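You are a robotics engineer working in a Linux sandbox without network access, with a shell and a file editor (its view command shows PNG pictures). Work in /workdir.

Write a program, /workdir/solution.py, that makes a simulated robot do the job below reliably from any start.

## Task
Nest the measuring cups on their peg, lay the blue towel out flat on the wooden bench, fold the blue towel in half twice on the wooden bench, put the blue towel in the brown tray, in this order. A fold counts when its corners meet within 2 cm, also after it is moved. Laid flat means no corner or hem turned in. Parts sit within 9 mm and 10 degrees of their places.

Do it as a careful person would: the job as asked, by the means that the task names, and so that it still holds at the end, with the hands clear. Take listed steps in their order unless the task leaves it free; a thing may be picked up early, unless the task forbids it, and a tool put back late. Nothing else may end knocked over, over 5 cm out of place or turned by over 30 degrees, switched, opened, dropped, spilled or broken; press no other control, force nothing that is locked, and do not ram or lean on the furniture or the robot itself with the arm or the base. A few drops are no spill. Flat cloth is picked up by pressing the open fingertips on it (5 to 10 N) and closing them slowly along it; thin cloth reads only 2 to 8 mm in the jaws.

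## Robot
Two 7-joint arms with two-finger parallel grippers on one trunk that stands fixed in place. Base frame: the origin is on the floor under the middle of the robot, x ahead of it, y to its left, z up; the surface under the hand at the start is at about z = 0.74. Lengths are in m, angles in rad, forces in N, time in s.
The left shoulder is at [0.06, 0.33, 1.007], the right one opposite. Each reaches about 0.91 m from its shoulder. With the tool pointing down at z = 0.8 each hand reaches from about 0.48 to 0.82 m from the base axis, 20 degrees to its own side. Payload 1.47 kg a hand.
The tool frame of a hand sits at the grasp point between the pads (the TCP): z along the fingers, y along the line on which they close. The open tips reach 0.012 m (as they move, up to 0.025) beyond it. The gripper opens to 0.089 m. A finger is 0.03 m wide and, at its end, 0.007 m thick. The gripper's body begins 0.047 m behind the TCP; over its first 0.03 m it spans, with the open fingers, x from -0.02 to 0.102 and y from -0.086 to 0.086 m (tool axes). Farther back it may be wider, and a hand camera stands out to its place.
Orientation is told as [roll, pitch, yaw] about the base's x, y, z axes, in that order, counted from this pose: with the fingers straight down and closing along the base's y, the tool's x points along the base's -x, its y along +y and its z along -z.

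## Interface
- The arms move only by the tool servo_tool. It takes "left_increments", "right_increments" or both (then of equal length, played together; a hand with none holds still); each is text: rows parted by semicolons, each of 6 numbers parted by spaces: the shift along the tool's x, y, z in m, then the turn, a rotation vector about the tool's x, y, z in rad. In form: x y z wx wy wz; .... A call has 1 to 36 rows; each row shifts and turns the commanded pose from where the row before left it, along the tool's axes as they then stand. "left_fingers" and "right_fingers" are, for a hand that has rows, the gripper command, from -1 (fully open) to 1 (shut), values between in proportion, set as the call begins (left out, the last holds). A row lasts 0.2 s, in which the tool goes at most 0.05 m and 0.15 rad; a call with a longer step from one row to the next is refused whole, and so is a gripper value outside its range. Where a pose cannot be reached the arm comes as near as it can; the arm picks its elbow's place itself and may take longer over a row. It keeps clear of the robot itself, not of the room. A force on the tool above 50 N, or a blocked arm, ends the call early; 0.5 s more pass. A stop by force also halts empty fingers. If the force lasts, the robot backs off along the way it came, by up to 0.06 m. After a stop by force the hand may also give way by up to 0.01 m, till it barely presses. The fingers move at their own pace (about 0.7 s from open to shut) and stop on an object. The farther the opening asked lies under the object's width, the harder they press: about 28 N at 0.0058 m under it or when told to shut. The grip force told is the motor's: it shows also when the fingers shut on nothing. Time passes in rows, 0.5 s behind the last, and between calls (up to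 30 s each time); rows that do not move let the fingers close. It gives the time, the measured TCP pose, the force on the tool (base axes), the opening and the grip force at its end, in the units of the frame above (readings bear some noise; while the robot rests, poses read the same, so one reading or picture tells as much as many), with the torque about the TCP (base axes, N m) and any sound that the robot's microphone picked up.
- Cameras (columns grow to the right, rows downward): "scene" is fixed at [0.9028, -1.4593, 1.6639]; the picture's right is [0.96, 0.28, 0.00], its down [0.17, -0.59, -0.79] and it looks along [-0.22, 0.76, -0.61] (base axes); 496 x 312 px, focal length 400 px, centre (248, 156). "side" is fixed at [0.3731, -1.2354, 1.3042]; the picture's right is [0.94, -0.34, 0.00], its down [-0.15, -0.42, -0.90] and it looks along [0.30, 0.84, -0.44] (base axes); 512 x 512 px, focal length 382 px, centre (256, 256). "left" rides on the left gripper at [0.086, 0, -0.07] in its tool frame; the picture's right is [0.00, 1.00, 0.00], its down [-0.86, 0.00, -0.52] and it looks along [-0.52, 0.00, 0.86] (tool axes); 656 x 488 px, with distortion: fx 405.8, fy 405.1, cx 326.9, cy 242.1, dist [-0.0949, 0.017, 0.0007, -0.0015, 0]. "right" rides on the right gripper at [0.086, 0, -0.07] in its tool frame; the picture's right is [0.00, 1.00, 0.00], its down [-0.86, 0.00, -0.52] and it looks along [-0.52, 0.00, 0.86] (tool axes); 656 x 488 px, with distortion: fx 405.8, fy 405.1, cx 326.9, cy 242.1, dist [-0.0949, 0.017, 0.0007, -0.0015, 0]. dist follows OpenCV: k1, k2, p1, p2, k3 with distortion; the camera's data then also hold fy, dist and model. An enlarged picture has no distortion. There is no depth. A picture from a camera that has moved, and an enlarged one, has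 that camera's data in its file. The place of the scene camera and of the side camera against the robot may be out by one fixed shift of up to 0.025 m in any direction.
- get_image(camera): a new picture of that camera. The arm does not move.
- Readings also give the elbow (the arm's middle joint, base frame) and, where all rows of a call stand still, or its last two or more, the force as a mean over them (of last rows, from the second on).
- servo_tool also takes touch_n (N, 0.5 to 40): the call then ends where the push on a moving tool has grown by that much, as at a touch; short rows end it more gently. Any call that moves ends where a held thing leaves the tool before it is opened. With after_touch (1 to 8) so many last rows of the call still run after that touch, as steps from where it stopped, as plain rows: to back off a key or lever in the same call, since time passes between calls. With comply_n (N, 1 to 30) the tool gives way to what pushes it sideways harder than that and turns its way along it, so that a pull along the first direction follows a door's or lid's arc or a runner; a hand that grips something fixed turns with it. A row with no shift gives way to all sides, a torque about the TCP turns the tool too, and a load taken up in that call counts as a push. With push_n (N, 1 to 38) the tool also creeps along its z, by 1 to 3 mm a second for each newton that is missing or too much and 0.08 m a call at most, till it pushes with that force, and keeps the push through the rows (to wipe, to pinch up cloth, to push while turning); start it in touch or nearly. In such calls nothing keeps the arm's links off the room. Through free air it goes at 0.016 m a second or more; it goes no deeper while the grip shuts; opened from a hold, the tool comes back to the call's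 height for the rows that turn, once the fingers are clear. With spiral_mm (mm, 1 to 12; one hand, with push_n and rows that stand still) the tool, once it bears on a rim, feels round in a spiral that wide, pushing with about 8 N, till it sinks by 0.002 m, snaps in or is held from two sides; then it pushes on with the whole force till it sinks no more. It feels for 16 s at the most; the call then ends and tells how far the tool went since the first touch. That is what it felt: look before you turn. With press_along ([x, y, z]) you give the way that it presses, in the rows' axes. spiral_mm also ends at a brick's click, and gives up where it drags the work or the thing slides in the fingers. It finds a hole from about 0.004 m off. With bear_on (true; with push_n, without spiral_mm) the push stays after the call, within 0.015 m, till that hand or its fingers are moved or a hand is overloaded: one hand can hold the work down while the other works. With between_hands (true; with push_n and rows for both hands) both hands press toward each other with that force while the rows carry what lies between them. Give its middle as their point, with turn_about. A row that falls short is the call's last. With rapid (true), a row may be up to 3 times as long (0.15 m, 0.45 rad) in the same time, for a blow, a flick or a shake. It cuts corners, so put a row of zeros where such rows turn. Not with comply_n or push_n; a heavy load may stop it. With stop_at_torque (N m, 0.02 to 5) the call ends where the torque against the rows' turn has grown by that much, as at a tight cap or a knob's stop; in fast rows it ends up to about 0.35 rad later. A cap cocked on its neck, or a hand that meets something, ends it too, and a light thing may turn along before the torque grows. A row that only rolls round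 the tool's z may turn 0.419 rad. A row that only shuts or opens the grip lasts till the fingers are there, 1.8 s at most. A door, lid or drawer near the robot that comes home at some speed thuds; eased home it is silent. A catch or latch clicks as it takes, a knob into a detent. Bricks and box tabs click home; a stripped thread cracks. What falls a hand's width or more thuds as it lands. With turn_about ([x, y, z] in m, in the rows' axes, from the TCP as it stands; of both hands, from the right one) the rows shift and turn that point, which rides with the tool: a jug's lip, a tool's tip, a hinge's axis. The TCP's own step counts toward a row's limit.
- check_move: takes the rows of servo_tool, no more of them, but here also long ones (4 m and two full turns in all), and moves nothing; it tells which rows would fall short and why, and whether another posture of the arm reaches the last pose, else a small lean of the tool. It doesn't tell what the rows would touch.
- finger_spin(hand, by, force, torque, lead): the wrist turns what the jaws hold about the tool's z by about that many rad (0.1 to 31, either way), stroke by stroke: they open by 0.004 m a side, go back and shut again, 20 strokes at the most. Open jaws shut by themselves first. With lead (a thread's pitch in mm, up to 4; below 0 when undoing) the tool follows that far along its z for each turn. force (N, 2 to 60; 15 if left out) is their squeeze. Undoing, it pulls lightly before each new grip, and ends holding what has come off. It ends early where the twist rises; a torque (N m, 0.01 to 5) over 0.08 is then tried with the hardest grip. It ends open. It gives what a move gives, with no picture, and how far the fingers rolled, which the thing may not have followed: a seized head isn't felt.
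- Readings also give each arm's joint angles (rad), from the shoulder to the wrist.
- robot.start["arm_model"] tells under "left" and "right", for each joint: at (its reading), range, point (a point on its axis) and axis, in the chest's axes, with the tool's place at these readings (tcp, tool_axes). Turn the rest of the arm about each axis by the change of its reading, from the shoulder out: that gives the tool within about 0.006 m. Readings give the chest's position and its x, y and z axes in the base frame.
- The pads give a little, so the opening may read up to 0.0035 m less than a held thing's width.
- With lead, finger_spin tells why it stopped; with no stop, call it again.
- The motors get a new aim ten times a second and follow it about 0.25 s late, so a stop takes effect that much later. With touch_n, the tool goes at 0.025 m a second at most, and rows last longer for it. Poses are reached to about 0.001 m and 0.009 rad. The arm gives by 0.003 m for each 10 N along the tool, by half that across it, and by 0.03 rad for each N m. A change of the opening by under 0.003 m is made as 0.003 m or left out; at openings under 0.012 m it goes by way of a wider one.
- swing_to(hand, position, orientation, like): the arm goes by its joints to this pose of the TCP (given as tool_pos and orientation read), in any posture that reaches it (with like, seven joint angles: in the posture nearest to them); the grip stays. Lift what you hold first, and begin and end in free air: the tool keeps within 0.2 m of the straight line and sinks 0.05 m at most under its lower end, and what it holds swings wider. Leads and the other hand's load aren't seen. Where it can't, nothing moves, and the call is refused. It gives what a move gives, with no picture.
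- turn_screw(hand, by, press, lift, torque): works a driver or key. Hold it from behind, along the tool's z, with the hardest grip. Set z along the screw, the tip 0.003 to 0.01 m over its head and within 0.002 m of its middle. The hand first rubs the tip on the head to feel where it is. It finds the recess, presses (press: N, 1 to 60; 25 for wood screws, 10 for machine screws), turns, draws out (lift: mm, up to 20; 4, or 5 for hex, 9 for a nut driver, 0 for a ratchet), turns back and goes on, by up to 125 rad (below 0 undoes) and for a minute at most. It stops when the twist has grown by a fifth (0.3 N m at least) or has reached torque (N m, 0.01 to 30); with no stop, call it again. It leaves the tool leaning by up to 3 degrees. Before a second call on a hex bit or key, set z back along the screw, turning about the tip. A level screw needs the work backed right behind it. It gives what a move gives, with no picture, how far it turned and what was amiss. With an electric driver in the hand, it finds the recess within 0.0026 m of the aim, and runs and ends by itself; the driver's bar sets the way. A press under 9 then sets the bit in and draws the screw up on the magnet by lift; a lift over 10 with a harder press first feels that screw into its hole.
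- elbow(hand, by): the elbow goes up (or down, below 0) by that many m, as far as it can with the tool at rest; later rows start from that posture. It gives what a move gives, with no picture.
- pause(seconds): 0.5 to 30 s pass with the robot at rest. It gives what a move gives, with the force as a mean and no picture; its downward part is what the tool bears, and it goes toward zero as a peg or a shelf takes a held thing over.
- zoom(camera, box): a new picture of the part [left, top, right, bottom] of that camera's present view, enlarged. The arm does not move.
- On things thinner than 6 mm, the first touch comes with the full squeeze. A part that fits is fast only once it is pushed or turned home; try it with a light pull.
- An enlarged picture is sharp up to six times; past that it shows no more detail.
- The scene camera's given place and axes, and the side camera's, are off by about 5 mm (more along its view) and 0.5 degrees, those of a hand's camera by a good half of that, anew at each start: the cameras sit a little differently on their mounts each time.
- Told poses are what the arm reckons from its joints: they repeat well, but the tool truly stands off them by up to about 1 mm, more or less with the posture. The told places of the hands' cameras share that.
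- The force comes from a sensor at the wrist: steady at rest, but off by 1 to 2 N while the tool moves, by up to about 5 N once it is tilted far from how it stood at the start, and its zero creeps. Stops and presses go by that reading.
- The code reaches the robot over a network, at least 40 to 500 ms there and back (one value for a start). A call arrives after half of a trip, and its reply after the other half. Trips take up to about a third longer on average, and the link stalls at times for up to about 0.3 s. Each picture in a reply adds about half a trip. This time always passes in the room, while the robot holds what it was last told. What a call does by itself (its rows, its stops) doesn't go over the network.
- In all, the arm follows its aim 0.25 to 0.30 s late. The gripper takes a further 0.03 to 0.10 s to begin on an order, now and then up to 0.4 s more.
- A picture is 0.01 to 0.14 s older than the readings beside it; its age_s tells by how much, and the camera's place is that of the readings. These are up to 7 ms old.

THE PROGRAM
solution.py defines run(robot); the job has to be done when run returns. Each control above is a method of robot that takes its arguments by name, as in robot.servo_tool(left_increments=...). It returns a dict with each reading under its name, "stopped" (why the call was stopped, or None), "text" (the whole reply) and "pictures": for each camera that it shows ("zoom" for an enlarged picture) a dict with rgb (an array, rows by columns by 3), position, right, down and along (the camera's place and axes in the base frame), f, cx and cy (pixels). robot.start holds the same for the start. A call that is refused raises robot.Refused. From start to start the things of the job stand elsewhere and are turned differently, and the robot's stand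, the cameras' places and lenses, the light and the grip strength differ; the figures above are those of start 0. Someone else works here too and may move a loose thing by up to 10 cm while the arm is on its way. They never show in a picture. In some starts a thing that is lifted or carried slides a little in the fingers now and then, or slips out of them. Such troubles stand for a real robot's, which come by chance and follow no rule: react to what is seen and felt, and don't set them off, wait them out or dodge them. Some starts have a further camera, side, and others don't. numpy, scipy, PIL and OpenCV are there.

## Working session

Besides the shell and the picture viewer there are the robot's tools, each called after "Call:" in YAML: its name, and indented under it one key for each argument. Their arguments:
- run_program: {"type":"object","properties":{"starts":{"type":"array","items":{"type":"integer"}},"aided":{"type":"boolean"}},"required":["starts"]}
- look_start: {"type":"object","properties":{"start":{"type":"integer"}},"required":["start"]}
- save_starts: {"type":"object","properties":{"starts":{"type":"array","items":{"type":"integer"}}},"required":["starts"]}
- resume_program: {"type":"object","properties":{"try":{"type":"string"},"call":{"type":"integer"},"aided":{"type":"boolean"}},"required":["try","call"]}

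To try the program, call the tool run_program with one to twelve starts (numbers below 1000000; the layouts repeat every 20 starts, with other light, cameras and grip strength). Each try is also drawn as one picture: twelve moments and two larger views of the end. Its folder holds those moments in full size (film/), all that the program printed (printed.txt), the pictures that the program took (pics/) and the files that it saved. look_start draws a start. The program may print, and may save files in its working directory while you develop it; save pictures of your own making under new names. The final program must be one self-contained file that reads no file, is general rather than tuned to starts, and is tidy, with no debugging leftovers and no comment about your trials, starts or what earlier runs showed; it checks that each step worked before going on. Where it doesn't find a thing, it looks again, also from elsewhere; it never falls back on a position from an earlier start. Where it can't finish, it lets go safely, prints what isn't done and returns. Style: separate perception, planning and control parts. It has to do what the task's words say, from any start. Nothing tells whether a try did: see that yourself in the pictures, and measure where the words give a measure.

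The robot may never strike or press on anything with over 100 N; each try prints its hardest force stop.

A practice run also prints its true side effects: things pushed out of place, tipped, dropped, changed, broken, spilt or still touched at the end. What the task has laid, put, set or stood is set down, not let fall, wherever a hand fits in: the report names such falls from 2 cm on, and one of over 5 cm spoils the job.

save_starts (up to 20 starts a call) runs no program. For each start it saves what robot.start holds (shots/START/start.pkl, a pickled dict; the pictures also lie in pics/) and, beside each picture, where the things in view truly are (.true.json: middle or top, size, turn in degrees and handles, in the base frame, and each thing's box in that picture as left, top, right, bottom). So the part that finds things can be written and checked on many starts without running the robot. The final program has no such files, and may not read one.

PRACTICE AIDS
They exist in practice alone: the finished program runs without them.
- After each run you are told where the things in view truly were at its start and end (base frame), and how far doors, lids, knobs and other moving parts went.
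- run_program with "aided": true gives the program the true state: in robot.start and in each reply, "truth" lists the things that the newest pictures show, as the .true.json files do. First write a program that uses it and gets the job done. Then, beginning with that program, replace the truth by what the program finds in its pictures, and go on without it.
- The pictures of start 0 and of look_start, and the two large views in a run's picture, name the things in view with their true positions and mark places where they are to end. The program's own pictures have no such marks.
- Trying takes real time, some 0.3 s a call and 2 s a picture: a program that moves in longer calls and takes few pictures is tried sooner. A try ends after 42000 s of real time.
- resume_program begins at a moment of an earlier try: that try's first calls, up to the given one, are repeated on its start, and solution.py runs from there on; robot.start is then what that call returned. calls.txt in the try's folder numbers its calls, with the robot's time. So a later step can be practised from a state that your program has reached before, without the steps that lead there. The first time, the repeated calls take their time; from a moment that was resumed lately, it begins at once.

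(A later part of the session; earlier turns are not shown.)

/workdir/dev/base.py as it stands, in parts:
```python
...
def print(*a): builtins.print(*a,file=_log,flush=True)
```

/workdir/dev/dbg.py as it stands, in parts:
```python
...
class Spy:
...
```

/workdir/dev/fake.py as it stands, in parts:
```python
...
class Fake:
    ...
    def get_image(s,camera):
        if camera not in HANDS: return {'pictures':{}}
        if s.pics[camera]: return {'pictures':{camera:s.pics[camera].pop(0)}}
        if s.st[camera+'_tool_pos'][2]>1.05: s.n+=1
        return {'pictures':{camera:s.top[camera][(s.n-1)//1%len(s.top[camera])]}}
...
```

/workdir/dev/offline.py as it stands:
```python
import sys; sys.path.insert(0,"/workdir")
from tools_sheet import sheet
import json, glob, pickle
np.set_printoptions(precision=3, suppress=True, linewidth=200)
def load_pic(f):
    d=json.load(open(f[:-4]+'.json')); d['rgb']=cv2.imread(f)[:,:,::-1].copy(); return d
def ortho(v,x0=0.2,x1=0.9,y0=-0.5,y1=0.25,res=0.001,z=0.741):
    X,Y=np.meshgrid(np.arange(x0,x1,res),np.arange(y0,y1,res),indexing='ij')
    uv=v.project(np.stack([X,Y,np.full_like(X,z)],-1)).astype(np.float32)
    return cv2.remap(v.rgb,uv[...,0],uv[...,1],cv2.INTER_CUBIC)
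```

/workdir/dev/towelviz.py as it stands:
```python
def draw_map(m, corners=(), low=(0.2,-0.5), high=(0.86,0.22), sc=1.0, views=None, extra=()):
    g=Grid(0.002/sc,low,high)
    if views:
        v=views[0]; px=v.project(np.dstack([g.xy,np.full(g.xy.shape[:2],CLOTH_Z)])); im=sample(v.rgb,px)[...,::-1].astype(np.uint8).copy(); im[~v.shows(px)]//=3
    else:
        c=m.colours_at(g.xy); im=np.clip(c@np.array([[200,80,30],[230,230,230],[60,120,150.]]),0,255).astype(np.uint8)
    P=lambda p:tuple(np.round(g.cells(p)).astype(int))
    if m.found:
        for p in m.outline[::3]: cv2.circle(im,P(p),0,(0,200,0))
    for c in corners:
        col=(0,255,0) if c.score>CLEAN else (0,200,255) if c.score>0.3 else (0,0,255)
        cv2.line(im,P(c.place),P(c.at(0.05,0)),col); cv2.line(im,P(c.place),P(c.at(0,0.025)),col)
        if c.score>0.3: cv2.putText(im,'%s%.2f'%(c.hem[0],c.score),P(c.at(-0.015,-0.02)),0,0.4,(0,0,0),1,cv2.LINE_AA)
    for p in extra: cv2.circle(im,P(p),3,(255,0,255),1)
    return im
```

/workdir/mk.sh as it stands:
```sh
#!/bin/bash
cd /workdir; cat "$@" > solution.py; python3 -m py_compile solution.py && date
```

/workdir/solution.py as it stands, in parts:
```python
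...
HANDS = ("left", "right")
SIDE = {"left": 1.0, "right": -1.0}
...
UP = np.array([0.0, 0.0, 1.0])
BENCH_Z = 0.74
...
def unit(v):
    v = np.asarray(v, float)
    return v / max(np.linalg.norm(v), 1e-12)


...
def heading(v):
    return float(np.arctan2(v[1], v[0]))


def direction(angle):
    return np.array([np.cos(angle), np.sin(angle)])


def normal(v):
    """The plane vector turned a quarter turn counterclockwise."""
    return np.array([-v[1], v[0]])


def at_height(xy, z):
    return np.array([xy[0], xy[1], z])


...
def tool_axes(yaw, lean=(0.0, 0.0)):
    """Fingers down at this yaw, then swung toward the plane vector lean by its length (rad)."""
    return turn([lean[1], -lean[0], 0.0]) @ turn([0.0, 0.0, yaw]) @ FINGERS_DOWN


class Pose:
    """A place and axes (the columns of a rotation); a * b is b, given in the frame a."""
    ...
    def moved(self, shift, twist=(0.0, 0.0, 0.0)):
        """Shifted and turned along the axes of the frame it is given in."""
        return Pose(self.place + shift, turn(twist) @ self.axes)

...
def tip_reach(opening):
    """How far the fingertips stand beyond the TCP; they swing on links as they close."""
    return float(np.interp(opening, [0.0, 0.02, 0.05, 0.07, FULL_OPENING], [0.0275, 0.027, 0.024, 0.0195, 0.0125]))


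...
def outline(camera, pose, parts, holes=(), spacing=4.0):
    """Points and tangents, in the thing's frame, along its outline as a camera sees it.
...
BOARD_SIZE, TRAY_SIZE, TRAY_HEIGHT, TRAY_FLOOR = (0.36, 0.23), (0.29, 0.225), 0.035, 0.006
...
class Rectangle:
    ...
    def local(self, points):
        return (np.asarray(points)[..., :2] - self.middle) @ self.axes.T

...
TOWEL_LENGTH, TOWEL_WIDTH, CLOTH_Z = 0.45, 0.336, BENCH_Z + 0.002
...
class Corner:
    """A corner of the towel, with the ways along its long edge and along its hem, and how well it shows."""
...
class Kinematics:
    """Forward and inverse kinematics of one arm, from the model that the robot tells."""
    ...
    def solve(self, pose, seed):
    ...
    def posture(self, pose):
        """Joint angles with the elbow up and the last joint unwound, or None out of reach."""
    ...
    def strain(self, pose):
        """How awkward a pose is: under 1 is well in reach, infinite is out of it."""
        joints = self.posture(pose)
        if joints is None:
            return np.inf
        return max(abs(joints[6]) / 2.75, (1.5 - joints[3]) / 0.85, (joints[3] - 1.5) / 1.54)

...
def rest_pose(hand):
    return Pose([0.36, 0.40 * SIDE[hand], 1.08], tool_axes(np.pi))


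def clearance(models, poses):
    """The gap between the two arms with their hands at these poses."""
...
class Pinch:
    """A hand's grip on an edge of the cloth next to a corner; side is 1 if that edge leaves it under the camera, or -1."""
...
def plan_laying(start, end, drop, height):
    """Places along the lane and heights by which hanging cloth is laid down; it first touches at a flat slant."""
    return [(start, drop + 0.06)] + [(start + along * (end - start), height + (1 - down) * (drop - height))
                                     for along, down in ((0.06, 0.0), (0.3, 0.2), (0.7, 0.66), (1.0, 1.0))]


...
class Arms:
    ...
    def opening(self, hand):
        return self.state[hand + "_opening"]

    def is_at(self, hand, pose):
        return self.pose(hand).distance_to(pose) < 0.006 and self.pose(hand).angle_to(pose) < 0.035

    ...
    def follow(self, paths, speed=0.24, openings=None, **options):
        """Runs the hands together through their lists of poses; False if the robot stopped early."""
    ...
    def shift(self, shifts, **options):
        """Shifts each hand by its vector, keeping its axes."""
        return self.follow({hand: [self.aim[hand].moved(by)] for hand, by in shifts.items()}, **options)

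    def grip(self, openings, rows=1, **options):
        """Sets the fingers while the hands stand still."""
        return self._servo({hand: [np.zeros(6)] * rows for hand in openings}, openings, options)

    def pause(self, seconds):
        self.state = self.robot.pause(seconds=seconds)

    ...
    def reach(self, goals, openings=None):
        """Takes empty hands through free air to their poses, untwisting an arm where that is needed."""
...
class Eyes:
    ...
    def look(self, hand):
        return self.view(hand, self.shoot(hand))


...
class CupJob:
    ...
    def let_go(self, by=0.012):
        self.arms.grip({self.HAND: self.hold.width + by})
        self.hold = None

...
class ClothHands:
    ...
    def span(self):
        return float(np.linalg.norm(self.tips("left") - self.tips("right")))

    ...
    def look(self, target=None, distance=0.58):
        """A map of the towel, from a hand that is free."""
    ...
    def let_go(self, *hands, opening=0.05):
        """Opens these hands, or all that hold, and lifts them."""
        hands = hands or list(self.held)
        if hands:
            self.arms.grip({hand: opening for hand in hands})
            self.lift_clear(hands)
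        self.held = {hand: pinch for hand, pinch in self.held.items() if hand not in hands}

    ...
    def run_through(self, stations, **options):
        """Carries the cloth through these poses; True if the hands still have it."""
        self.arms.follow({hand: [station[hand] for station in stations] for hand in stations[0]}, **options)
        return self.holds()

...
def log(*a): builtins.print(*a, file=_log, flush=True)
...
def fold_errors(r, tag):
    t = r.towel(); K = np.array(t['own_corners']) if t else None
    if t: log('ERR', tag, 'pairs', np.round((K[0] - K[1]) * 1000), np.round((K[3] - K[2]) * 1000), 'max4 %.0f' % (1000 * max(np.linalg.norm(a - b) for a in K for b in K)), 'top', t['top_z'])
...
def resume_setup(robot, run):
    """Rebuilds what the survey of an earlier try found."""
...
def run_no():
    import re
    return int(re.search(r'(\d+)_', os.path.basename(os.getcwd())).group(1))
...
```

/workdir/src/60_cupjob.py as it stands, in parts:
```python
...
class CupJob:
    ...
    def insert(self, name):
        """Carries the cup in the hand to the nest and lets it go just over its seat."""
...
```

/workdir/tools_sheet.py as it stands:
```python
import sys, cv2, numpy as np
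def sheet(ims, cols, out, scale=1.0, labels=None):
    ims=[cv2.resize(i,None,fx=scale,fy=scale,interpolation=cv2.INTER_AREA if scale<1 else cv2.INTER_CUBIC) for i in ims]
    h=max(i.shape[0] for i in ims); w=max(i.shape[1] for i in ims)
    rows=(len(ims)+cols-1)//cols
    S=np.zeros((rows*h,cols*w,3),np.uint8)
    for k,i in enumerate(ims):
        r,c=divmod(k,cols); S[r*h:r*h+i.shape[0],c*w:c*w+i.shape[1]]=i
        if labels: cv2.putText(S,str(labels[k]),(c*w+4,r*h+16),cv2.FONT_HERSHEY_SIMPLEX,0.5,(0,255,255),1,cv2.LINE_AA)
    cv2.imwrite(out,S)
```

```bash
cd /workdir && cat src/35_bench.py src/90_run.py mkt.sh dev/fake.py && sed -n 1,140p src/20_vision.py
```

```text
# ----------------------------------------------------------------------------
# Perception: the bench from above
# ----------------------------------------------------------------------------
BOARD_SIZE, TRAY_SIZE, TRAY_HEIGHT, TRAY_FLOOR = (0.36, 0.23), (0.29, 0.225), 0.035, 0.006


class Grid:
    """A level map of the bench: rows run along x and columns along y."""

    def __init__(self, step, low=(0.1, -0.8), high=(1.1, 0.75)):
        self.step, self.low = step, np.array(low)
        self.xy = np.dstack(np.meshgrid(*(np.arange(a, b, step) for a, b in zip(low, high)), indexing="ij"))

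    def cells(self, xy):
        """Plane points as (column, row)."""
        return ((np.asarray(xy)[..., :2] - self.low) / self.step)[..., ::-1]

    def points(self, cells):
        return np.asarray(cells, float)[..., ::-1] * self.step + self.low

    def likeness(self, views, z, *colours):
        """For each group of colours, the mean likeness of the cells at this height; then how many views show them."""
        points = np.dstack([self.xy, np.full(self.xy.shape[:2], z)])
        sums, count = np.zeros((len(colours),) + points.shape[:2], np.float32), np.zeros(points.shape[:2], np.float32)
        for view in views:
            pixels = view.project(points)
            shown = view.shows(pixels) & ((points - view.pose.place) @ view.pose.axes[:, 2] > 0.05)
            sums += [sample(view.likeness(*names), pixels) * shown for names in colours]
            count += shown
        return (*(sums / np.maximum(count, 1)), count)


class Rectangle:
    """A rectangle in the plane: its middle, the heading of its first side, and the lengths of both."""

    def __init__(self, middle, angle, size):
        self.middle, self.angle, self.size = np.array(middle[:2], float), float(angle), np.array(size, float)
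        self.axes = np.array([direction(angle), normal(direction(angle))])

    def local(self, points):
        return (np.asarray(points)[..., :2] - self.middle) @ self.axes.T

    def at(self, local):
        return self.middle + np.asarray(local) @ self.axes

    def corners(self):
        return self.at(np.array([[1, 1], [-1, 1], [-1, -1], [1, -1]]) * self.size / 2)

    def gap(self, points):
        """How far each point lies outside; below zero inside."""
        beyond = np.abs(self.local(points)) - self.size / 2
        return np.linalg.norm(np.maximum(beyond, 0), axis=-1) + np.minimum(beyond.max(-1), 0)


def best_rectangle(grid, worth, size, angles):
    """The rectangle of this size that holds the most worth, and its mean worth."""
    best, side = (None, -np.inf), int(np.hypot(*worth.shape))
    for angle in angles:
        frame = Rectangle(grid.xy.mean((0, 1)), angle, size)
        to_cells = np.c_[frame.axes.T[::-1], grid.cells(frame.at(np.full(2, -side / 2 * grid.step)))]
        turned = cv2.warpAffine(worth, to_cells, (side, side), flags=cv2.INTER_LINEAR | cv2.WARP_INVERSE_MAP)
        _, mean, _, cell = cv2.minMaxLoc(cv2.blur(turned, tuple(int(length / grid.step / 2) * 2 + 1 for length in size)))
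        if mean > best[1]:
            best = Rectangle(frame.at((np.array(cell) - side / 2) * grid.step), angle, size), mean
    return best


def find_rectangle(views, colour, z, size):
    """A flat thing of known colour and size on the bench, or None."""
    grid = Grid(0.005)
    own, wood, count = grid.likeness(views, z, (colour,), ("wood",))
    rows = np.flatnonzero((wood > 0.6).sum(1) > 40)
    on_bench = (grid.xy[..., 0] >= grid.xy[rows[0], 0, 0]) if len(rows) else True
    worth = (np.where(on_bench, own - 0.3 - 0.7 * wood, -1) * (count > 0)).astype(np.float32)
    coarse, _ = best_rectangle(grid, worth, size, np.arange(-np.pi / 2, np.pi / 2, 0.1))
    found, mean = best_rectangle(grid, worth, size, coarse.angle + np.arange(-0.08, 0.09, 0.02))
    return found if mean > 0.08 else None


def find_bench_edge(views):
    """How far ahead of the robot the bench begins."""
    grid = Grid(0.003, (0.12, -0.4), (0.42, 0.3))
    wood, count = grid.likeness(views, BENCH_Z, ("wood",))
    share = (wood > 0.6).sum(1) / np.maximum((count > 0).sum(1), 1)
    step = [share[row:row + 6].min() - share[row - 6:row].mean() for row in range(6, len(share) - 6)]
    return float(grid.xy[6 + np.argmax(step), 0, 0])


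# ----------------------------------------------------------------------------
# The job
# ----------------------------------------------------------------------------
def survey(arms, eyes):
    """Each hand looks over its half of the bench from three sides, which also calibrates its camera."""
    shots = {hand: [eyes.shoot(hand)] for hand in HANDS}
    for around, lean in ((-1.6, 0.0), (0.0, 0.37), (1.6, 0.0)):
        arms.travel({hand: plan_view(arms.model[hand], np.array([0.53, 0.32 * SIDE[hand], BENCH_Z + 0.03]), 0.5,
                                     around * SIDE[hand], lean) for hand in HANDS})
        for hand in HANDS:
            shots[hand].append(eyes.shoot(hand))
    return {hand: eyes.calibrate(hand, shots[hand])[1:] for hand in HANDS}
#!/bin/bash
cd /workdir; ./mk.sh src/00* src/20* src/3* src/4* src/50* src/60* src/7* src/90* dev/dbg.py dev/towelviz.py dev/towel_dbg.py "$@"
"""A kinematic stand-in for the robot, to catch plain coding errors before a try."""
import pickle, sys, os
os.makedirs('/workdir/tmp/fake_start1', exist_ok=True); os.chdir('/workdir/tmp/fake_start1'); open('log.txt','w').close()
exec(open('/workdir/solution.py').read()); exec(open('/workdir/dev/offline.py').read())
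class Fake:
    class Refused(Exception): pass
    def __init__(s, run):
        s.start = pickle.load(open('/workdir/shots/1/start.pkl','rb')); s.st = dict(s.start); s.st.pop('pictures')
        s.M = {h: Kinematics(s.start, h) for h in HANDS}
        s.pics = {h: [load_pic(f) for f in sorted(glob.glob(f'/workdir/runs/{run}/pics/*_{h}.png'))][1:5] for h in HANDS}
        s.top = {h: [load_pic('/workdir/runs/'+f) for f in sys.argv[2:]] for h in HANDS}; s.n = 0
    def pose(s,h): return Pose(s.st[h+'_tool_pos'], Rotation.from_euler('xyz', s.st[h+'_orientation']).as_matrix() @ FINGERS_DOWN)
    def put(s,h,p):
        s.st[h+'_tool_pos']=list(p.place); s.st[h+'_orientation']=list(Rotation.from_matrix(p.axes@FINGERS_DOWN).as_euler('xyz'))
        j=s.M[h].posture(p)
        if j is None: print('OUT OF REACH',h,p.place,p.axes[:,2])
        else: s.st[h+'_joint angles']=list(j)
    def servo_tool(s, **kw):
        for h in HANDS:
            if h+'_increments' in kw:
                p=s.pose(h); rows=[np.array(r.split(),float) for r in kw[h+'_increments'].split(';')]
                for r in rows:
                    assert np.linalg.norm(r[:3])<=0.05*(3 if kw.get('rapid') else 1) and np.linalg.norm(r[3:])<=0.15*(3 if kw.get('rapid') else 1); p=p*Pose(r[:3],turn(r[3:]))
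                s.put(h,p)
                if h+'_fingers' in kw: s.st[h+'_opening']=max(0.003,(1-kw[h+'_fingers'])/2*FULL_OPENING)
        s.st['time']+=0.5+0.2*len(rows); return dict(s.st,stopped=None,text='')
    def pause(s,seconds): return dict(s.st,stopped=None,text='')
    def swing_to(s,hand,position,orientation,like): s.put(hand,Pose(position,Rotation.from_euler('xyz',orientation).as_matrix()@FINGERS_DOWN)); return s.pause(0)
    def get_image(s,camera):
        if camera not in HANDS: return {'pictures':{}}
        if s.pics[camera]: return {'pictures':{camera:s.pics[camera].pop(0)}}
        if s.st[camera+'_tool_pos'][2]>1.05: s.n+=1
        return {'pictures':{camera:s.top[camera][(s.n-1)//1%len(s.top[camera])]}}
run(Fake(sys.argv[1]))


# ----------------------------------------------------------------------------
# Perception: pictures and colours
# ----------------------------------------------------------------------------
# Each colour is a line in the plane of log(red / green) and log(blue / green), counted from the bench's wood.
SHADES = {
    "wood": [(-0.04, 0.12), (0.02, -0.14)],
    "grey": [(-0.30, 0.45), (-0.285, 0.41)],
    "white": [(-0.21, 0.36), (-0.12, 0.22)],
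    "teal": [(-0.5, 0.39), (-2.0, 0.24)],
    "yellow": [(-0.04, -0.28), (0.16, -2.0)],
    "pink": [(0.0, 0.44), (1.2, 0.65)],
    "orange": [(0.2, 0.0), (0.3, -0.4), (0.9, -2.0)],
    "brown": [(0.1, 0.2), (0.16, 0.1)],
    "blue": [(-0.38, 0.62), (-0.8, 0.95)],
}
SHADE_STEP, SHADE_SPAN = 0.01, 2.0


@lru_cache(maxsize=None)
def shade_distances(name):
    """For every hue of the table, how far it lies from this colour's line."""
    steps = np.arange(-SHADE_SPAN, SHADE_SPAN, SHADE_STEP)
    hues, line = np.dstack(np.meshgrid(steps, steps)), np.array(SHADES[name])
    distances = []
    for a, b in zip(line[:-1], line[1:]):
        share = np.clip((hues - a) @ (b - a) / ((b - a) @ (b - a)), 0, 1)
        distances.append(np.linalg.norm(hues - a - share[..., None] * (b - a), axis=-1))
    return np.min(distances, 0).astype(np.float32)


@lru_cache(maxsize=None)
def shade_table(names):
    """For every hue of the table, from 0 to 1, how much nearer it is to one of these colours than to the rest."""
    own = np.min([shade_distances(name) for name in names], 0)
    rest = np.min([shade_distances(name) for name in SHADES if name not in names], 0)
    return np.clip(0.5 + 1.0 * (rest - own) / (rest + own + 0.01), 0, 1)


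def sample(image, pixels):
    """The image's values at a table of pixels."""
    return cv2.remap(image, pixels.astype(np.float32), None, cv2.INTER_LINEAR, borderMode=cv2.BORDER_REPLICATE)


class Camera:
    """A lens at a pose, whose axes are the picture's right, its down and the way it looks."""

    def __init__(self, picture, pose):
        self.pose = pose
        self.focal = np.array([picture["f"], picture.get("fy", picture["f"])])
        self.centre = np.array([picture["cx"], picture["cy"]]) - 0.5
        self.dist = np.array(picture.get("dist", np.zeros(5)), float)
        self.size = np.array(picture["rgb"].shape[1::-1])

    def _distort(self, ideal):
        k1, k2, p1, p2, k3 = self.dist
        x, y = ideal[..., 0], ideal[..., 1]
        r2 = np.minimum(x * x + y * y, 2.0)
        gain = 1 + r2 * (k1 + r2 * (k2 + r2 * k3))
        return np.stack([x * gain + 2 * p1 * x * y + p2 * (r2 + 2 * x * x),
                         y * gain + 2 * p2 * x * y + p1 * (r2 + 2 * y * y)], -1)

    def flatten(self, points):
        """Points as an ideal camera of focal length 1 would see them."""
        local = (np.asarray(points) - self.pose.place) @ self.pose.axes
        return local[..., :2] / np.maximum(local[..., 2:], 5e-3)

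    def project(self, points):
        return self._distort(self.flatten(points)) * self.focal + self.centre

    def rays(self, pixels):
        seen = (np.asarray(pixels, float) - self.centre) / self.focal
        ideal = seen.copy()
        for _ in range(6):
            ideal += seen - self._distort(ideal)
        return np.concatenate([ideal, np.ones_like(ideal[..., :1])], -1) @ self.pose.axes.T

    def on_plane(self, pixels, z):
        rays = self.rays(pixels)
        return self.pose.place + rays * ((z - self.pose.place[2]) / np.minimum(rays[..., 2:], -1e-3))

    def paint(self, parts):
        """The mask of the pixels that these convex bodies cover."""
        mask = np.zeros(self.size[::-1], np.uint8)
        for part in parts:
            corners = np.clip(self.project(part), -5000, 5000).round().astype(np.int32)
            cv2.fillConvexPoly(mask, cv2.convexHull(corners), 1)
        return mask


def told_pose(picture):
    return Pose(picture["position"], np.array([picture["right"], picture["down"], picture["along"]]).T)


class View(Camera):
    """One picture: its hues counted from the wood's, and the part of it that the robot does not hide."""

    def __init__(self, picture, mount=Pose(), wood=None, hiding=()):
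        self.told = told_pose(picture)
        super().__init__(picture, self.told * mount)
        self.rgb = cv2.GaussianBlur(picture["rgb"].astype(np.float32), (0, 0), 0.8)
        logs = np.log(self.rgb + 4)
        self.hues = logs[..., ::2] - logs[..., 1:2]
        self.free = np.ones(self.size[::-1], np.uint8)
        self.hide(hiding)
        self.wood = self._commonest_warm_hue() if wood is None else wood
        self.hues -= self.wood
        self._likeness = {}

    def hide(self, parts):
        self.free &= 1 - cv2.dilate(self.paint(parts), np.ones((7, 7), np.uint8))

    def _commonest_warm_hue(self):
        lit = self.rgb[..., 1] > 0.5 * np.percentile(self.rgb[..., 1], 90)
        hues = self.hues[lit & (self.free > 0) & (self.hues[..., 0] - self.hues[..., 1] > 0.25)][::5]
        if not len(hues):
            return np.array([0.19, -0.43], np.float32)
        wood = np.median(hues, 0)
        for spread in (0.25, 0.15, 0.1):
            gaps = np.linalg.norm(hues - wood, axis=1)
            wood = np.median(hues[gaps <= max(spread, gaps.min())], 0)
        return wood

    def likeness(self, *names):
        """From 0 to 1, how much each pixel looks like one of these colours."""
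        if names not in self._likeness:
            self._likeness[names] = sample(shade_table(names), (self.hues + SHADE_SPAN) / SHADE_STEP)
        return self._likeness[names]

    def shows(self, pixels):
        inside = np.all((pixels >= 2) & (pixels < self.size - 3), axis=-1)
        index = np.clip(pixels, 0, self.size - 1).astype(int)
        return inside & (self.free[index[..., 1], index[..., 0]] > 0)


# ----------------------------------------------------------------------------
# Perception: fitting a shape to the edges in pictures
# ----------------------------------------------------------------------------
def profiles(image, pixels, normals, reach, step):
```

```bash
cd /workdir && cat > dev/proto_fold.py <<'E'
import json
def params():
    q = json.load(open('/workdir/dev/queue.json')); p = q.get(str(run_no()), {}); log('PARAMS', p); return {**q['default'], **p}
def quad(towel):
    frame = towel.frame(); local = frame.local(towel.outline); lines = []
    for axis, sign in ((0, 1), (1, 1), (0, -1), (1, -1)):
        out, along = sign * local[:, axis], local[:, 1 - axis]
        keep = (np.abs(along) < 0.42 * frame.size[1 - axis]) & (out > 0)
        vx, vy, x, y = cv2.fitLine(towel.outline[keep].astype(np.float32), cv2.DIST_L1, 0, 1e-4, 1e-3).ravel()
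        n = normal([vx, vy]); n = n * np.sign(n @ frame.axes[axis] * sign); lines.append((n, n @ [x, y] + 0.001))
    return np.array([np.linalg.solve([a[0], b[0]], [a[1], b[1]]) for a, b in zip(lines, lines[1:] + lines[:1])])  # far-left, near-left, near-right, far-right
def tips_pose(xy, h, camera, lean=(0, 0), opening=0.0):
    axes = tool_axes(heading(-np.asarray(camera)), lean)
    return Pose(at_height(xy, BENCH_Z + h) - tip_reach(opening) * axes[:, 2], axes)
def gather(hands, spots, opening, push, slide=None, steps=1):
    """spots: hand -> (xy, camera)"""
    arms = hands.arms; ops = {h: opening for h in spots}
    P = {h: tips_pose(xy, 0.0, c, opening=opening) for h, (xy, c) in spots.items()}
    ok = arms.reach({h: P[h].moved(0.11 * UP) if h in P else rest_pose(h) for h in HANDS}, ops)
    arms.follow({h: [p.moved(0.05 * UP), p.moved(0.009 * UP)] for h, p in P.items()}, speed=0.12)
    arms.grip(ops, rows=4, push_n=push)
    for k in range(steps): arms.grip({h: opening * (1 - (k + 1) / steps) for h in P}, rows=4 if k == steps - 1 else 1, push_n=push)
    hands.held.update({h: Pinch(h, Corner(xy, normal(c), c), 1, opening) for h, (xy, c) in spots.items()})
    arms.shift({h: 0.02 * UP for h in P}, speed=0.1)
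    log('  PINCH', ok, {h: arms.opening(h) for h in P})
def cam_of(r): return 'side' if 'side' in r.start['pictures'] else 'scene'
def lift_lay(hands, cams, way, tail, half, opening, lean, p):
    """Lays the doubled cloth along way with its tail at this point."""
    arms = hands.arms; r = arms.robot
    tips = {h: hands.tips(h)[:2] for h in HANDS}; c = (tips['left'] + tips['right']) / 2; span = hands.span() - 0.002
    u = normal(way); u = u * np.sign(u @ (tips['left'] - tips['right']))
    st = lambda xy, h, ln: {k: tips_pose(xy + SIDE[k] * u * span / 2, h, u * np.sign(u @ cams[k]), -ln * way) for k in HANDS}
    drop = half - opening / 2
    arms.shift({h: (drop - 0.03) * UP for h in HANDS}, speed=0.12)
    path = [st(tail + d * way, h, lean) for d, h in plan_laying(-p['back'], drop + p['pull'], drop, p['low'])]
    log('  clear', [round(clearance(hands.models, s), 3) for s in path], [[round(hands.models[h].strain(s[h]), 2) for h in HANDS] for s in path])
    hands.run_through(path[:1], speed=0.12); arms.pause(1); r.towel(cam_of(r))
    hands.run_through(path[1:], speed=p['speed']); r.towel(cam_of(r))
    log('  arrived', [arms.is_at(h, path[-1][h]) for h in HANDS])
    arms.grip({h: p['open'] for h in HANDS}); arms.shift({h: at_height(way * (opening / 2 + 0.01), 0.01) for h in HANDS}, speed=0.08); hands.let_go(opening=p['open'])
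def fold1(hands, towel, p):
    Q = quad(towel); ends = {'left': (Q[0] + Q[1]) / 2, 'right': (Q[2] + Q[3]) / 2}; u = unit(ends['left'] - ends['right'])
    cams = {h: -SIDE[h] * u for h in HANDS}; log('quad', Q.round(3).tolist())
    gather(hands, {h: (ends[h] + p['inset'] * cams[h], cams[h]) for h in HANDS}, p['op1'], p['push1'])
    lift_lay(hands, cams, np.array([-1.0, 0.0]), np.array([0.58, hands.scene.lane]), TOWEL_LENGTH / 2, p['op1'], p['lean1'], p)
def fold2(hands, towel, p):
    Q = quad(towel); ends = {'left': (Q[1] + Q[2]) / 2, 'right': (Q[0] + Q[3]) / 2}; u = unit(ends['right'] - ends['left'])
    cams = {h: u for h in HANDS}; log('quad', Q.round(3).tolist())
    gather(hands, {h: (ends[h] + SIDE[h] * p['inset'] * u + p['bias2'] * normal(u), cams[h]) for h in HANDS}, p['op2'], p['push2'], steps=p['steps'])
    lift_lay(hands, cams, np.array([0.0, 1.0]), np.array([0.47, hands.scene.lane - 0.08]), TOWEL_WIDTH / 2, p['op2'], p['lean2'], p)
def show(hands, tag, target=None):
    towel = hands.look(target, 0.45 if target is not None else 0.58); fold_errors(hands.arms.robot, tag); Q = quad(towel)
    log('SIDES', np.linalg.norm(Q - np.roll(Q, -1, 0), axis=1), 'area %.4f' % towel.area); return towel
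def carry_one(hands, towel, p):
    arms, tray = hands.arms, hands.scene.tray; r = arms.robot; Q = quad(towel)
    a, b = Q[list(p['edge'])]; u = unit(b - a); c = Q.mean(0); inward = normal(u) * np.sign(normal(u) @ (c - a))
    cam = u * np.sign(u @ [1, 0.5])
    spot = (a + b) / 2 + inward * (p['op3'] / 2 + p['in3'])
    gather(hands, {'right': (spot, cam)}, p['op3'], p['push3']); r.towel(cam_of(r))
    half = 2 * (c - (a + b) / 2) @ inward; drop = half - p['op3'] - p['in3']
    hands.run_through([{'right': tips_pose(spot + inward * d, h, cam)} for d, h in ((0.02, 0.06), (0.05, drop), (0.05, drop + 0.09))], speed=0.1); arms.pause(1); r.towel(cam_of(r)); r.get_image(camera='right')
    k = int(abs(tray.axes[1] @ inward) > 0.7); way = -tray.axes[k] * np.sign(tray.axes[k] @ inward); cam = tray.axes[1 - k] * np.sign(tray.axes[1 - k] @ cam)
    tail = tray.middle - way * half / 2
    path = [{'right': tips_pose(tail + d * way, h + TRAY_FLOOR, cam)} for d, h in [(0, drop + 0.09)] + plan_laying(0.0, drop + p['op3'] / 2, drop + 0.01, 0.02)]
    hands.run_through(path, speed=0.1); r.towel(cam_of(r))
    arms.grip({'right': 0.04}); arms.shift({'right': at_height(way * 0.02, 0.02)}, speed=0.08); hands.let_go(opening=0.04)
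E
cat > dev/run_e3.py <<'E'
def run(robot):
    r, arms, eyes, hands = resume_setup(robot, '016'); p = params()
    towel = show(hands, 'start')
    if 1 in p['do']: fold1(hands, towel, p); towel = show(hands, 'fold1')
    if 2 in p['do']: fold2(hands, towel, p); towel = show(hands, 'fold2', np.array([0.47, hands.scene.lane]))
    if 3 in p['do']: carry_one(hands, towel, p); show(hands, 'tray', hands.scene.tray.middle)
E
cat > dev/queue.json <<'E'
{"default": {"do":[1,2,3], "inset":0.02, "op1":0.07, "push1":8, "lean1":0.35, "op2":0.075, "push2":10, "lean2":0.35, "bias2":0, "steps":1, "back":0.02, "pull":0.005, "low":0.014, "speed":0.1, "open":0.04,
 "edge":[0,1], "op3":0.07, "in3":0.008, "push3":10}}
E
./mkt.sh dev/proto_fold.py dev/run_e3.py; cat > tmp/t.py <<'E'
import os; os.chdir('/workdir/tmp'); exec(open('/workdir/solution.py').read()); exec(open('/workdir/dev/offline.py').read())
st=pickle.load(open('/workdir/shots/5/start.pkl','rb')); M={h:Kinematics(st,h) for h in HANDS}
for y,h,ln in ((-0.08,0,0),(-0.18,0.19,0.35),(-0.03,0.014,0.35),(-0.18,0.19,0.6)):
    s={'left':tips_pose(np.array([0.378,y]),h,(1,0),(0,-ln)),'right':tips_pose(np.array([0.562,y]),h,(1,0),(0,-ln))}
    print(y,h,round(clearance(M,s),3),[round(M[k].strain(s[k]),2) for k in HANDS],[M[k].posture(s[k]).round(1) for k in HANDS])
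for x,h,ln in ((0.52,0,0),(0.6,0.25,0.35),(0.385,0.014,0.35)):
    s={k:tips_pose(np.array([x,-0.08+SIDE[k]*0.148]),h,(0,-SIDE[k]),(ln,0)) for k in HANDS}
    print(x,h,round(clearance(M,s),3),[round(M[k].strain(s[k]),2) for k in HANDS],[M[k].posture(s[k]).round(1) for k in HANDS])
E
python3 tmp/t.py
```

```text
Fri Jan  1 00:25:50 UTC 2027
-0.08 0 0.003 [np.float64(0.35), np.float64(0.23)] [array([ 0.9,  0.5,  0. ,  2. , -0. ,  0.6,  0.9]), array([ 0.5,  0.6,  0. ,  1.9, -0. ,  0.7,  0.5])]
-0.18 0.19 -0.01 [np.float64(0.28), np.float64(0.2)] [array([0.9, 0.2, 0.1, 1.9, 0.3, 0.8, 0.8]), array([ 0.5,  0.3, -0. ,  1.7, -0.3,  1.3,  0.5])]
-0.03 0.014 0.028 [np.float64(0.59), np.float64(0.28)] [array([0.6, 0.3, 0.2, 2.4, 0.7, 0.3, 0.1]), array([ 0.7,  0.8, -0.1,  1.4, -0.3,  1.1,  0.8])]
-0.18 0.19 0.004 [np.float64(0.38), np.float64(0.24)] [array([0.8, 0.2, 0.1, 2.1, 0.7, 0.5, 0.4]), array([ 0.6,  0.4, -0.1,  1.6, -0.5,  1.5,  0.6])]
0.52 0 0.06 [np.float64(0.38), np.float64(0.49)] [array([ 0.5,  0.5, -0. ,  2. , -0. ,  0.6, -1.1]), array([ 0.2,  0.3, -0. ,  2.2,  0. ,  0.6, -1.4])]
0.6 0.25 0.06 [np.float64(0.35), np.float64(0.47)] [array([ 0.5,  0.2, -0. ,  1.8, -0.2,  0.9, -0.9]), array([ 0.2, -0. , -0. ,  2.1, -0.1,  0.8, -1.3])]
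0.385 0.014 0.06 [np.float64(0.72), np.float64(0.93)] [array([ 0.8,  0.1, -0.1,  2.6, -0.9,  0.2,  0. ]), array([-0.7, -0.2,  0.9,  2.9, -0.9, -0.1, -0.5])]
```

```bash
cd /workdir && cat > tmp/t.py <<'E'
import os; os.chdir('/workdir/tmp'); exec(open('/workdir/solution.py').read()); exec(open('/workdir/dev/offline.py').read())
st=pickle.load(open('/workdir/shots/5/start.pkl','rb')); M={h:Kinematics(st,h) for h in HANDS}
def rep(tag,s): print(tag,round(clearance(M,s),3),[round(float(M[k].strain(s[k])),2) for k in HANDS],end=' | ')
for near in HANDS:
  for ang in (0,0.3,0.5):
    for w in (1,-1):
      for lane in (-0.1,0.03):
        u=direction(ang*(1 if near=='right' else -1)); way=normal(u)*w; c=np.array([0.47,lane])
        print('near',near,'ang',ang,'way',w,'lane',lane,end=': ')
        for d,h,ln in ((0,0,0),(-0.1,0.19,0.3),(0.05,0.014,0.3)):
            s={k:tips_pose(c+d*way+u*0.092*(-1 if k==near else 1),h,u,-ln*way) for k in HANDS}; rep('',s)
        print()
print('option B fold 1')
for near in HANDS:
    for lane in (-0.1,0.03):
        u=np.array([1.,0]); c=np.array([0.52,lane]); print(near,lane,end=': ')
        for d,h,ln in ((0,0,0),(-0.1,0.19,0.3),(0.05,0.014,0.3)):
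            s={k:tips_pose(c+d*normal(u)+u*0.205*(-1 if k==near else 1),h,u,-ln*normal(u)+(0.2*u if k!=near else 0)) for k in HANDS}; rep('',s)
        print()
E
python3 tmp/t.py
```

```text
near left ang 0 way 1 lane -0.1:  0.0 [0.34, 0.26] |  -0.018 [0.31, 0.18] |  0.025 [0.55, 0.27] | 
near left ang 0 way 1 lane 0.03:  0.016 [0.57, 0.23] |  0.007 [0.43, 0.23] |  0.029 [0.71, 0.7] | 
near left ang 0 way -1 lane -0.1:  0.0 [0.34, 0.26] |  -0.021 [0.35, 0.13] |  -0.019 [0.4, 0.36] | 
near left ang 0 way -1 lane 0.03:  0.016 [0.57, 0.23] |  0.008 [0.46, 0.21] |  -0.011 [0.38, 0.25] | 
near left ang 0.3 way 1 lane -0.1:  0.026 [0.36, 0.3] |  0.022 [0.23, 0.27] |  0.029 [0.5, 0.34] | 
near left ang 0.3 way 1 lane 0.03:  0.029 [0.6, 0.32] |  0.029 [0.47, 0.33] |  0.029 [0.66, 0.76] | 
near left ang 0.3 way -1 lane -0.1:  0.026 [0.36, 0.3] |  0.015 [0.26, 0.22] |  -0.006 [0.32, 0.48] | 
near left ang 0.3 way -1 lane 0.03:  0.029 [0.6, 0.32] |  0.029 [0.49, 0.3] |  0.013 [0.43, 0.38] | 
near left ang 0.5 way 1 lane -0.1:  0.029 [0.39, 0.34] |  0.029 [0.26, 0.33] |  0.029 [0.45, 0.39] | 
near left ang 0.5 way 1 lane 0.03:  0.029 [0.61, 0.39] |  0.029 [0.49, 0.39] |  0.029 [0.6, 0.71] | 
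near left ang 0.5 way -1 lane -0.1:  0.029 [0.39, 0.34] |  0.029 [0.28, 0.28] |  0.005 [0.27, 0.55] | 
near left ang 0.5 way -1 lane 0.03:  0.029 [0.61, 0.39] |  0.029 [0.5, 0.37] |  0.029 [0.51, 0.46] | 
near right ang 0 way 1 lane -0.1:  0.024 [0.26, 0.67] |  0.022 [0.62, 0.55] |  -0.003 [0.15, 0.44] | 
near right ang 0 way 1 lane 0.03:  0.009 [0.2, 0.46] |  -0.005 [0.17, 0.36] |  -0.016 [0.32, 0.39] | 
near right ang 0 way -1 lane -0.1:  0.024 [0.26, 0.67] |  0.017 [0.45, 0.54] |  0.029 [inf, 0.78] | 
near right ang 0 way -1 lane 0.03:  0.009 [0.2, 0.46] |  -0.004 [0.21, 0.32] |  0.029 [0.29, 0.65] | 
near right ang 0.3 way 1 lane -0.1:  0.029 [0.36, 0.7] |  0.029 [0.43, 0.57] |  0.026 [0.29, 0.56] | 
near right ang 0.3 way 1 lane 0.03:  0.029 [0.29, 0.5] |  0.029 [0.26, 0.4] |  0.003 [0.44, 0.31] | 
near right ang 0.3 way -1 lane -0.1:  0.029 [0.36, 0.7] |  0.029 [0.36, 0.57] |  0.029 [inf, 0.71] | 
near right ang 0.3 way -1 lane 0.03:  0.029 [0.29, 0.5] |  0.029 [0.3, 0.38] |  0.029 [0.36, 0.6] | 
near right ang 0.5 way 1 lane -0.1:  0.029 [0.42, 0.7] |  0.029 [0.41, 0.58] |  0.029 [0.38, 0.64] | 
near right ang 0.5 way 1 lane 0.03:  0.029 [0.36, 0.52] |  0.029 [0.33, 0.41] |  0.018 [0.52, 0.38] | 
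near right ang 0.5 way -1 lane -0.1:  0.029 [0.42, 0.7] |  0.029 [0.43, 0.58] |  0.029 [inf, 0.64] | 
near right ang 0.5 way -1 lane 0.03:  0.029 [0.36, 0.52] |  0.029 [0.37, 0.4] |  0.029 [0.41, 0.54] | 
option B fold 1
left -0.1:  0.063 [0.41, 0.18] |  0.015 [0.35, 0.35] |  0.086 [0.64, 0.79] | 
left 0.03:  0.086 [0.67, 0.79] |  0.031 [0.53, 1.18] |  0.225 [0.83, inf] | 
right -0.1:  0.226 [inf, 0.78] |  0.225 [inf, 0.65] |  0.071 [0.46, 0.54] | 
right 0.03:  0.075 [0.43, 0.56] |  0.071 [0.84, 0.45] |  0.052 [0.06, 0.43] | 
```

```bash
cd /workdir && python3 - <<'E'
s=open('dev/proto_fold.py').read()
s=s.replace("lift_lay(hands, cams, np.array([-1.0, 0.0]), np.array([0.58, hands.scene.lane]),","lift_lay(hands, cams, -direction(-p['ang']), np.array([0.49, hands.scene.lane]) + 0.1125 * direction(-p['ang']),")
s=s.replace("lift_lay(hands, cams, np.array([0.0, 1.0]), np.array([0.47, hands.scene.lane - 0.08]),","lift_lay(hands, cams, normal(direction(-p['ang'])), np.array([0.49, hands.scene.lane]) - 0.084 * normal(direction(-p['ang'])),")
s=s.replace("np.array([0.47, hands.scene.lane])","np.array([0.49, hands.scene.lane])")
open('dev/proto_fold.py','w').write(s)
import json; q=json.load(open('dev/queue.json')); q['default']['ang']=0.4; json.dump(q,open('dev/queue.json','w'))
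E
./mkt.sh dev/proto_fold.py dev/run_e3.py; sed -i 's/^run(Fake(sys.argv\[1\]))/if sys.argv[1]!="x": run(Fake(sys.argv[1]))/' dev/fake.py; cat > tmp/t.py <<'E'
import sys; sys.argv=['f','x','019_start5/pics/267_right.png']
exec(open('/workdir/dev/fake.py').read())
run_no=lambda:21
f=Fake('016_start1'); f.pics={h:[] for h in HANDS}
_s=Spy.thing; Spy.thing=lambda s,k:None
run(f); print(open('log.txt').read()[-1500:])
E
python3 tmp/t.py; grep -vE "^#" tmp/fake_start1/log.txt | cut -c1-200
```

```text
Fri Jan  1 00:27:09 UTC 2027
OUT OF REACH right [0.619 0.012 0.79 ] [-0.134 -0.316 -0.939]
OUT OF REACH right [0.619 0.012 0.79 ] [-0.134 -0.316 -0.939]
OUT OF REACH right [0.619 0.012 0.9  ] [-0.134 -0.316 -0.939]
.   -0.   -3.14] F[0. 0. 0.] op0.0888/0 q[-0.2 -0.6 -0.   2.2  0.   1.5 -0.2] | r [ 0.517 -0.001  1.117] [ 0.   -0.   -3.12] F[0. 0. 0.] op0.0030/0 q[ 0.6  0.4 -0.   1.2  0.   1.6  0.6]  
#48 get_image side
#49 get_image right
#50 t=71.0 w=0 servo[36]  r [ 0.423 -0.553  1.033] [ 0.   -0.    2.91] F[0. 0. 0.] op0.0030/0 q[-0.6 -0.2 -0.   2.   0.   1.3 -0.3]  
#51 t=75.5 w=0 servo[20]  r [ 0.483 -0.298  0.793] [ 0.   -0.    2.91] F[0. 0. 0.] op0.0030/0 q[0.1 0.2 0.  2.4 0.  0.6 0.3]  
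#52 get_image side
#53 t=76.2 w=0 servo[1] right_fi=0.1 r [ 0.483 -0.298  0.793] [ 0.   -0.    2.91] F[0. 0. 0.] op0.0400/0 q[0.1 0.2 0.  2.4 0.  0.6 0.3]  
#54 t=77.1 w=0 servo[2]  r [ 0.487 -0.278  0.813] [ 0.   -0.    2.91] F[0. 0. 0.] op0.0400/0 q[0.1 0.1 0.  2.4 0.  0.6 0.4]  
#55 t=77.8 w=0 servo[1] right_fi=0.1 r [ 0.487 -0.278  0.813] [ 0.   -0.    2.91] F[0. 0. 0.] op0.0400/0 q[0.1 0.1 0.  2.4 0.  0.6 0.4]  
#56 t=78.7 w=0 servo[2]  r [ 0.487 -0.278  0.9  ] [ 0.   -0.    2.91] F[0. 0. 0.] op0.0400/0 q[ 0.1 -0.   0.   2.3  0.   0.9  0.4]  
#57 t=82.8 w=0 servo[18] right_fi=-1.0 left_fin=-1.0 l [0.36 0.4  1.08] [ 0.   -0.   -3.14] F[0. 0. 0.] op0.0888/0 q[-0.2 -0.6 -0.   2.2  0.   1.5 -0.2] | r [ 0.454 -0.473  1.093] [ 0.    0.37 -1.57] F[0. 0. 0.] op0.0888/0 q[-0.6 -0.1  0.   1.8  0.3  1.6 -2.1]  
#58 get_image right
LOOK 4 call 58 t=83 held {} area 0.078 open None [('0.96', ''), ('0.86', ''), ('0.80', ''), ('0.80', '')] None
#59 get_image scene
SIDES [0.233 0.337 0.228 0.337] area 0.0779

PARAMS {}
LOOK 1 call 2 t=5 held {} area 0.078 open None [('0.96', ''), ('0.86', ''), ('0.80', ''), ('0.80', '')] None
SIDES [0.233 0.337 0.228 0.337] area 0.0779
quad [[0.631, 0.095], [0.398, 0.089], [0.404, -0.248], [0.631, -0.242]]
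  PINCH True {'left': 0.003, 'right': 0.003}
  clear [np.float64(0.059), np.float64(0.059), np.float64(0.059), np.float64(0.059), np.float64(0.059)] [[np.float64(0.55), np.float64(0.42)], [np.float64(0.54), np.float64(0.51)], [np.float64(0.54), 
  arrived [True, True]
LOOK 2 call 20 t=29 held {} area 0.078 open None [('0.96', ''), ('0.86', ''), ('0.80', ''), ('0.80', '')] None
SIDES [0.233 0.337 0.228 0.337] area 0.0779
quad [[0.631, 0.095], [0.398, 0.089], [0.404, -0.248], [0.631, -0.242]]
  PINCH True {'left': 0.003, 'right': 0.003}
  clear [np.float64(0.033), np.float64(0.033), np.float64(0.033), np.float64(0.033), np.float64(0.033)] [[np.float64(0.33), np.float64(0.32)], [np.float64(0.39), np.float64(0.33)], [np.float64(0.44), 
  arrived [True, True]
LOOK 3 call 38 t=51 held {} area 0.078 open None [('0.96', ''), ('0.86', ''), ('0.80', ''), ('0.80', '')] None
SIDES [0.233 0.337 0.228 0.337] area 0.0779
  PINCH True {'right': 0.003}
LOOK 4 call 58 t=83 held {} area 0.078 open None [('0.96', ''), ('0.86', ''), ('0.80', ''), ('0.80', '')] None
SIDES [0.233 0.337 0.228 0.337] area 0.0779
```

```bash
cd /workdir && python3 - <<'E'
s=open('dev/proto_fold.py').read()
s=s.replace("st = lambda xy, h, ln: {k: tips_pose(xy + SIDE[k] * u * span / 2, h, u * np.sign(u @ cams[k]), -ln * way) for k in HANDS}",
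"""def st(xy, h, ln):
        return {k: next((q for q in (tips_pose(xy + SIDE[k] * u * span / 2, h, u * np.sign(u @ cams[k]), -l * way) for l in np.arange(ln, -0.4, -0.05)) if hands.models[k].strain(q) < 0.95)) for k in HANDS}""")
s=s.replace("0.49, hands","0.475, hands").replace("[round(clearance(hands.models, s), 3) for s in path], [[round(hands.models[h].strain(s[h]), 2) for h in HANDS] for s in path]","np.array([clearance(hands.models, s) for s in path]), path[-1]['right'].axes[:, 2]")
open('dev/proto_fold.py','w').write(s)
E
./mkt.sh dev/proto_fold.py dev/run_e3.py; python3 tmp/t.py | grep OUT; grep clear tmp/fake_start1/log.txt
```

```text
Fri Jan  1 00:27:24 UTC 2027
OUT OF REACH right [0.604 0.012 0.9  ] [-0.134 -0.316 -0.939]
  clear [0.059 0.059 0.059 0.059 0.059] [ 0.316 -0.134 -0.939]
  clear [0.033 0.033 0.033 0.033 0.033] [-0.134 -0.316 -0.939]
```

Call:
resume_program:
  try: "016_start5"
  call: 211
  aided: true

```text
start 5: the program ran to its end; ended at 499 s after 58 calls; force stops 0; side effects: none; picture: runs/021_start5/film.png
truly, at the start (base frame, m): teal measuring cup middle [0.367, 0.225, 0.784], turned -28.0 degrees; yellow measuring cup middle [0.42, 0.469, 0.772], turned 180.0 degrees; pink measuring cup middle [0.514, 0.297, 0.772], turned 175.0 degrees; orange measuring cup middle [0.704, 0.246, 0.757], turned 71.0 degrees; white measuring cup middle [0.582, 0.455, 0.772], turned 111.0 degrees; blue towel middle [0.445, -0.039, 0.761], its own corners [[0.532, -0.132, 0.741], [0.459, 0.016, 0.741], [0.516, 0.082, 0.755], [0.341, -0.14, 0.741]], 29% lying open; wooden bench top [0.615, -0.06, 0.74], turned -90.0 degrees; linen tray top [0.395, -0.432, 0.746], turned -91.0 degrees; cup board middle [0.468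, 0.34, 0.746], turned -95.0 degrees
truly, at the end (base frame, m): teal measuring cup middle [0.366, 0.227, 0.784], turned -29.0 degrees; yellow measuring cup middle [0.364, 0.223, 0.777], turned -30.0 degrees; pink measuring cup middle [0.363, 0.219, 0.782], turned -29.0 degrees; orange measuring cup middle [0.36, 0.218, 0.787], turned -27.0 degrees; white measuring cup middle [0.359, 0.216, 0.792], turned -28.0 degrees; blue towel middle [0.387, -0.427, 0.76], its own corners [[0.468, -0.509, 0.747], [0.434, -0.455, 0.747], [0.512, -0.503, 0.756], [0.493, -0.495, 0.747]], 23% lying open; wooden bench top [0.615, -0.06, 0.74], turned -90.0 degrees; linen tray top [0.395, -0.432, 0.746], turned -91.0 degrees; brown tray middle [0.395, -0.432, 0.757], turned -91.0 degrees; cup board middle [0.468, 0.34, 0.746], turned -95.0 degrees
```

```bash
cd /workdir && cat > dev/fsheet.py <<'E'
# usage: fsheet.py RUNDIR  -> tmp/a.png : plan views (cropped round the towel) and side/wrist shots
import sys,glob,re,os,ast,cv2,numpy as np
sys.path.insert(0,'/workdir'); from tools_sheet import sheet
ims=[];lab=[]
for d in sys.argv[1:]:
    d=glob.glob('/workdir/runs/'+d+'*')[0]
    for f in sorted(glob.glob(d+'/map_*.png'))[1:]:
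        im=cv2.imread(f); ims.append(cv2.resize(im[10:290,10:290],(340,340),interpolation=cv2.INTER_CUBIC)); lab.append(d[-10:-7]+f[-7:-4])
    for f in sorted(glob.glob(d+'/pics/*_side.png')):
        import json
        ims.append(cv2.resize(cv2.imread(f)[150:400,110:360],(340,340),interpolation=cv2.INTER_CUBIC)); lab.append(os.path.basename(f)[:3])
sheet(ims,4,'/workdir/tmp/a.png',1.0,lab)
E
cat > fl.sh <<'E'
#!/bin/bash
for r in "$@"; do grep -hE "PARAMS|PINCH|TOWEL|ERR|SIDES|arrived|Error|Trace" /workdir/runs/$r*/log.txt /workdir/runs/$r*/printed.txt | sed 's/ {}$//' | cut -c1-200; done
E
chmod +x fl.sh; ./fl.sh 021; python3 dev/fsheet.py 021
```

```text
PARAMS
   TOWEL open 0.99 top 0.759 [[0.3, 0.08, 0.741], [0.746, 0.075, 0.741], [0.744, -0.246, 0.756], [0.3, -0.242, 0.747]]
ERR start pairs [-446.    5.    0.] [-444.    4.   -9.] max4 551 top 0.759
SIDES [0.436 0.338 0.455 0.333] area 0.1489
  PINCH True {'left': 0.0145, 'right': 0.0023}
   TOWEL open 0.09 top 1.011 [[0.667, 0.031, 0.801], [0.669, 0.017, 0.786], [0.552, -0.295, 0.793], [0.54, -0.263, 0.783]]
   TOWEL open 0.47 top 0.775 [[0.637, 0.05, 0.75], [0.64, 0.029, 0.742], [0.51, -0.266, 0.764], [0.523, -0.259, 0.748]]
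  arrived [True, True]
   TOWEL open 0.49 top 0.768 [[0.637, 0.049, 0.751], [0.64, 0.029, 0.742], [0.51, -0.266, 0.764], [0.523, -0.259, 0.748]]
ERR fold1 pairs [-3. 20.  9.] [ 13.   7. -16.] max4 340 top 0.768
SIDES [0.216 0.338 0.223 0.339] area 0.0743
  PINCH True {'left': 0.0107, 'right': 0.0041}
   TOWEL open 0.09 top 0.963 [[0.513, -0.192, 0.767], [0.545, -0.199, 0.817], [0.522, -0.256, 0.792], [0.535, -0.219, 0.806]]
   TOWEL open 0.26 top 0.786 [[0.521, -0.183, 0.741], [0.566, -0.166, 0.743], [0.558, -0.212, 0.754], [0.547, -0.191, 0.741]]
  arrived [True, True]
   TOWEL open 0.28 top 0.769 [[0.521, -0.183, 0.741], [0.565, -0.167, 0.743], [0.556, -0.212, 0.755], [0.547, -0.191, 0.741]]
ERR fold2 pairs [-44. -16.  -2.] [ -9.  21. -14.] max4 48 top 0.769
SIDES [0.234 0.183 0.239 0.184] area 0.0428
  PINCH True {'right': 0.0067}
   TOWEL open 0.23 top 0.781 [[0.526, -0.178, 0.741], [0.577, -0.151, 0.741], [0.568, -0.191, 0.748], [0.556, -0.178, 0.741]]
   TOWEL open 0.12 top 0.962 [[0.547, -0.129, 0.812], [0.528, -0.063, 0.82], [0.584, -0.148, 0.826], [0.567, -0.133, 0.828]]
   TOWEL open 0.22 top 0.793 [[0.468, -0.507, 0.747], [0.434, -0.455, 0.747], [0.508, -0.503, 0.759], [0.492, -0.493, 0.747]]
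   TOWEL open 0.23 top 0.791 [[0.468, -0.509, 0.747], [0.434, -0.455, 0.747], [0.512, -0.503, 0.756], [0.493, -0.495, 0.747]]
ERR tray pairs [ 34. -54.   0.] [-19.   8.  -9.] max4 92 top 0.791
SIDES [0.211 0.174 0.244 0.183] area 0.0402
```

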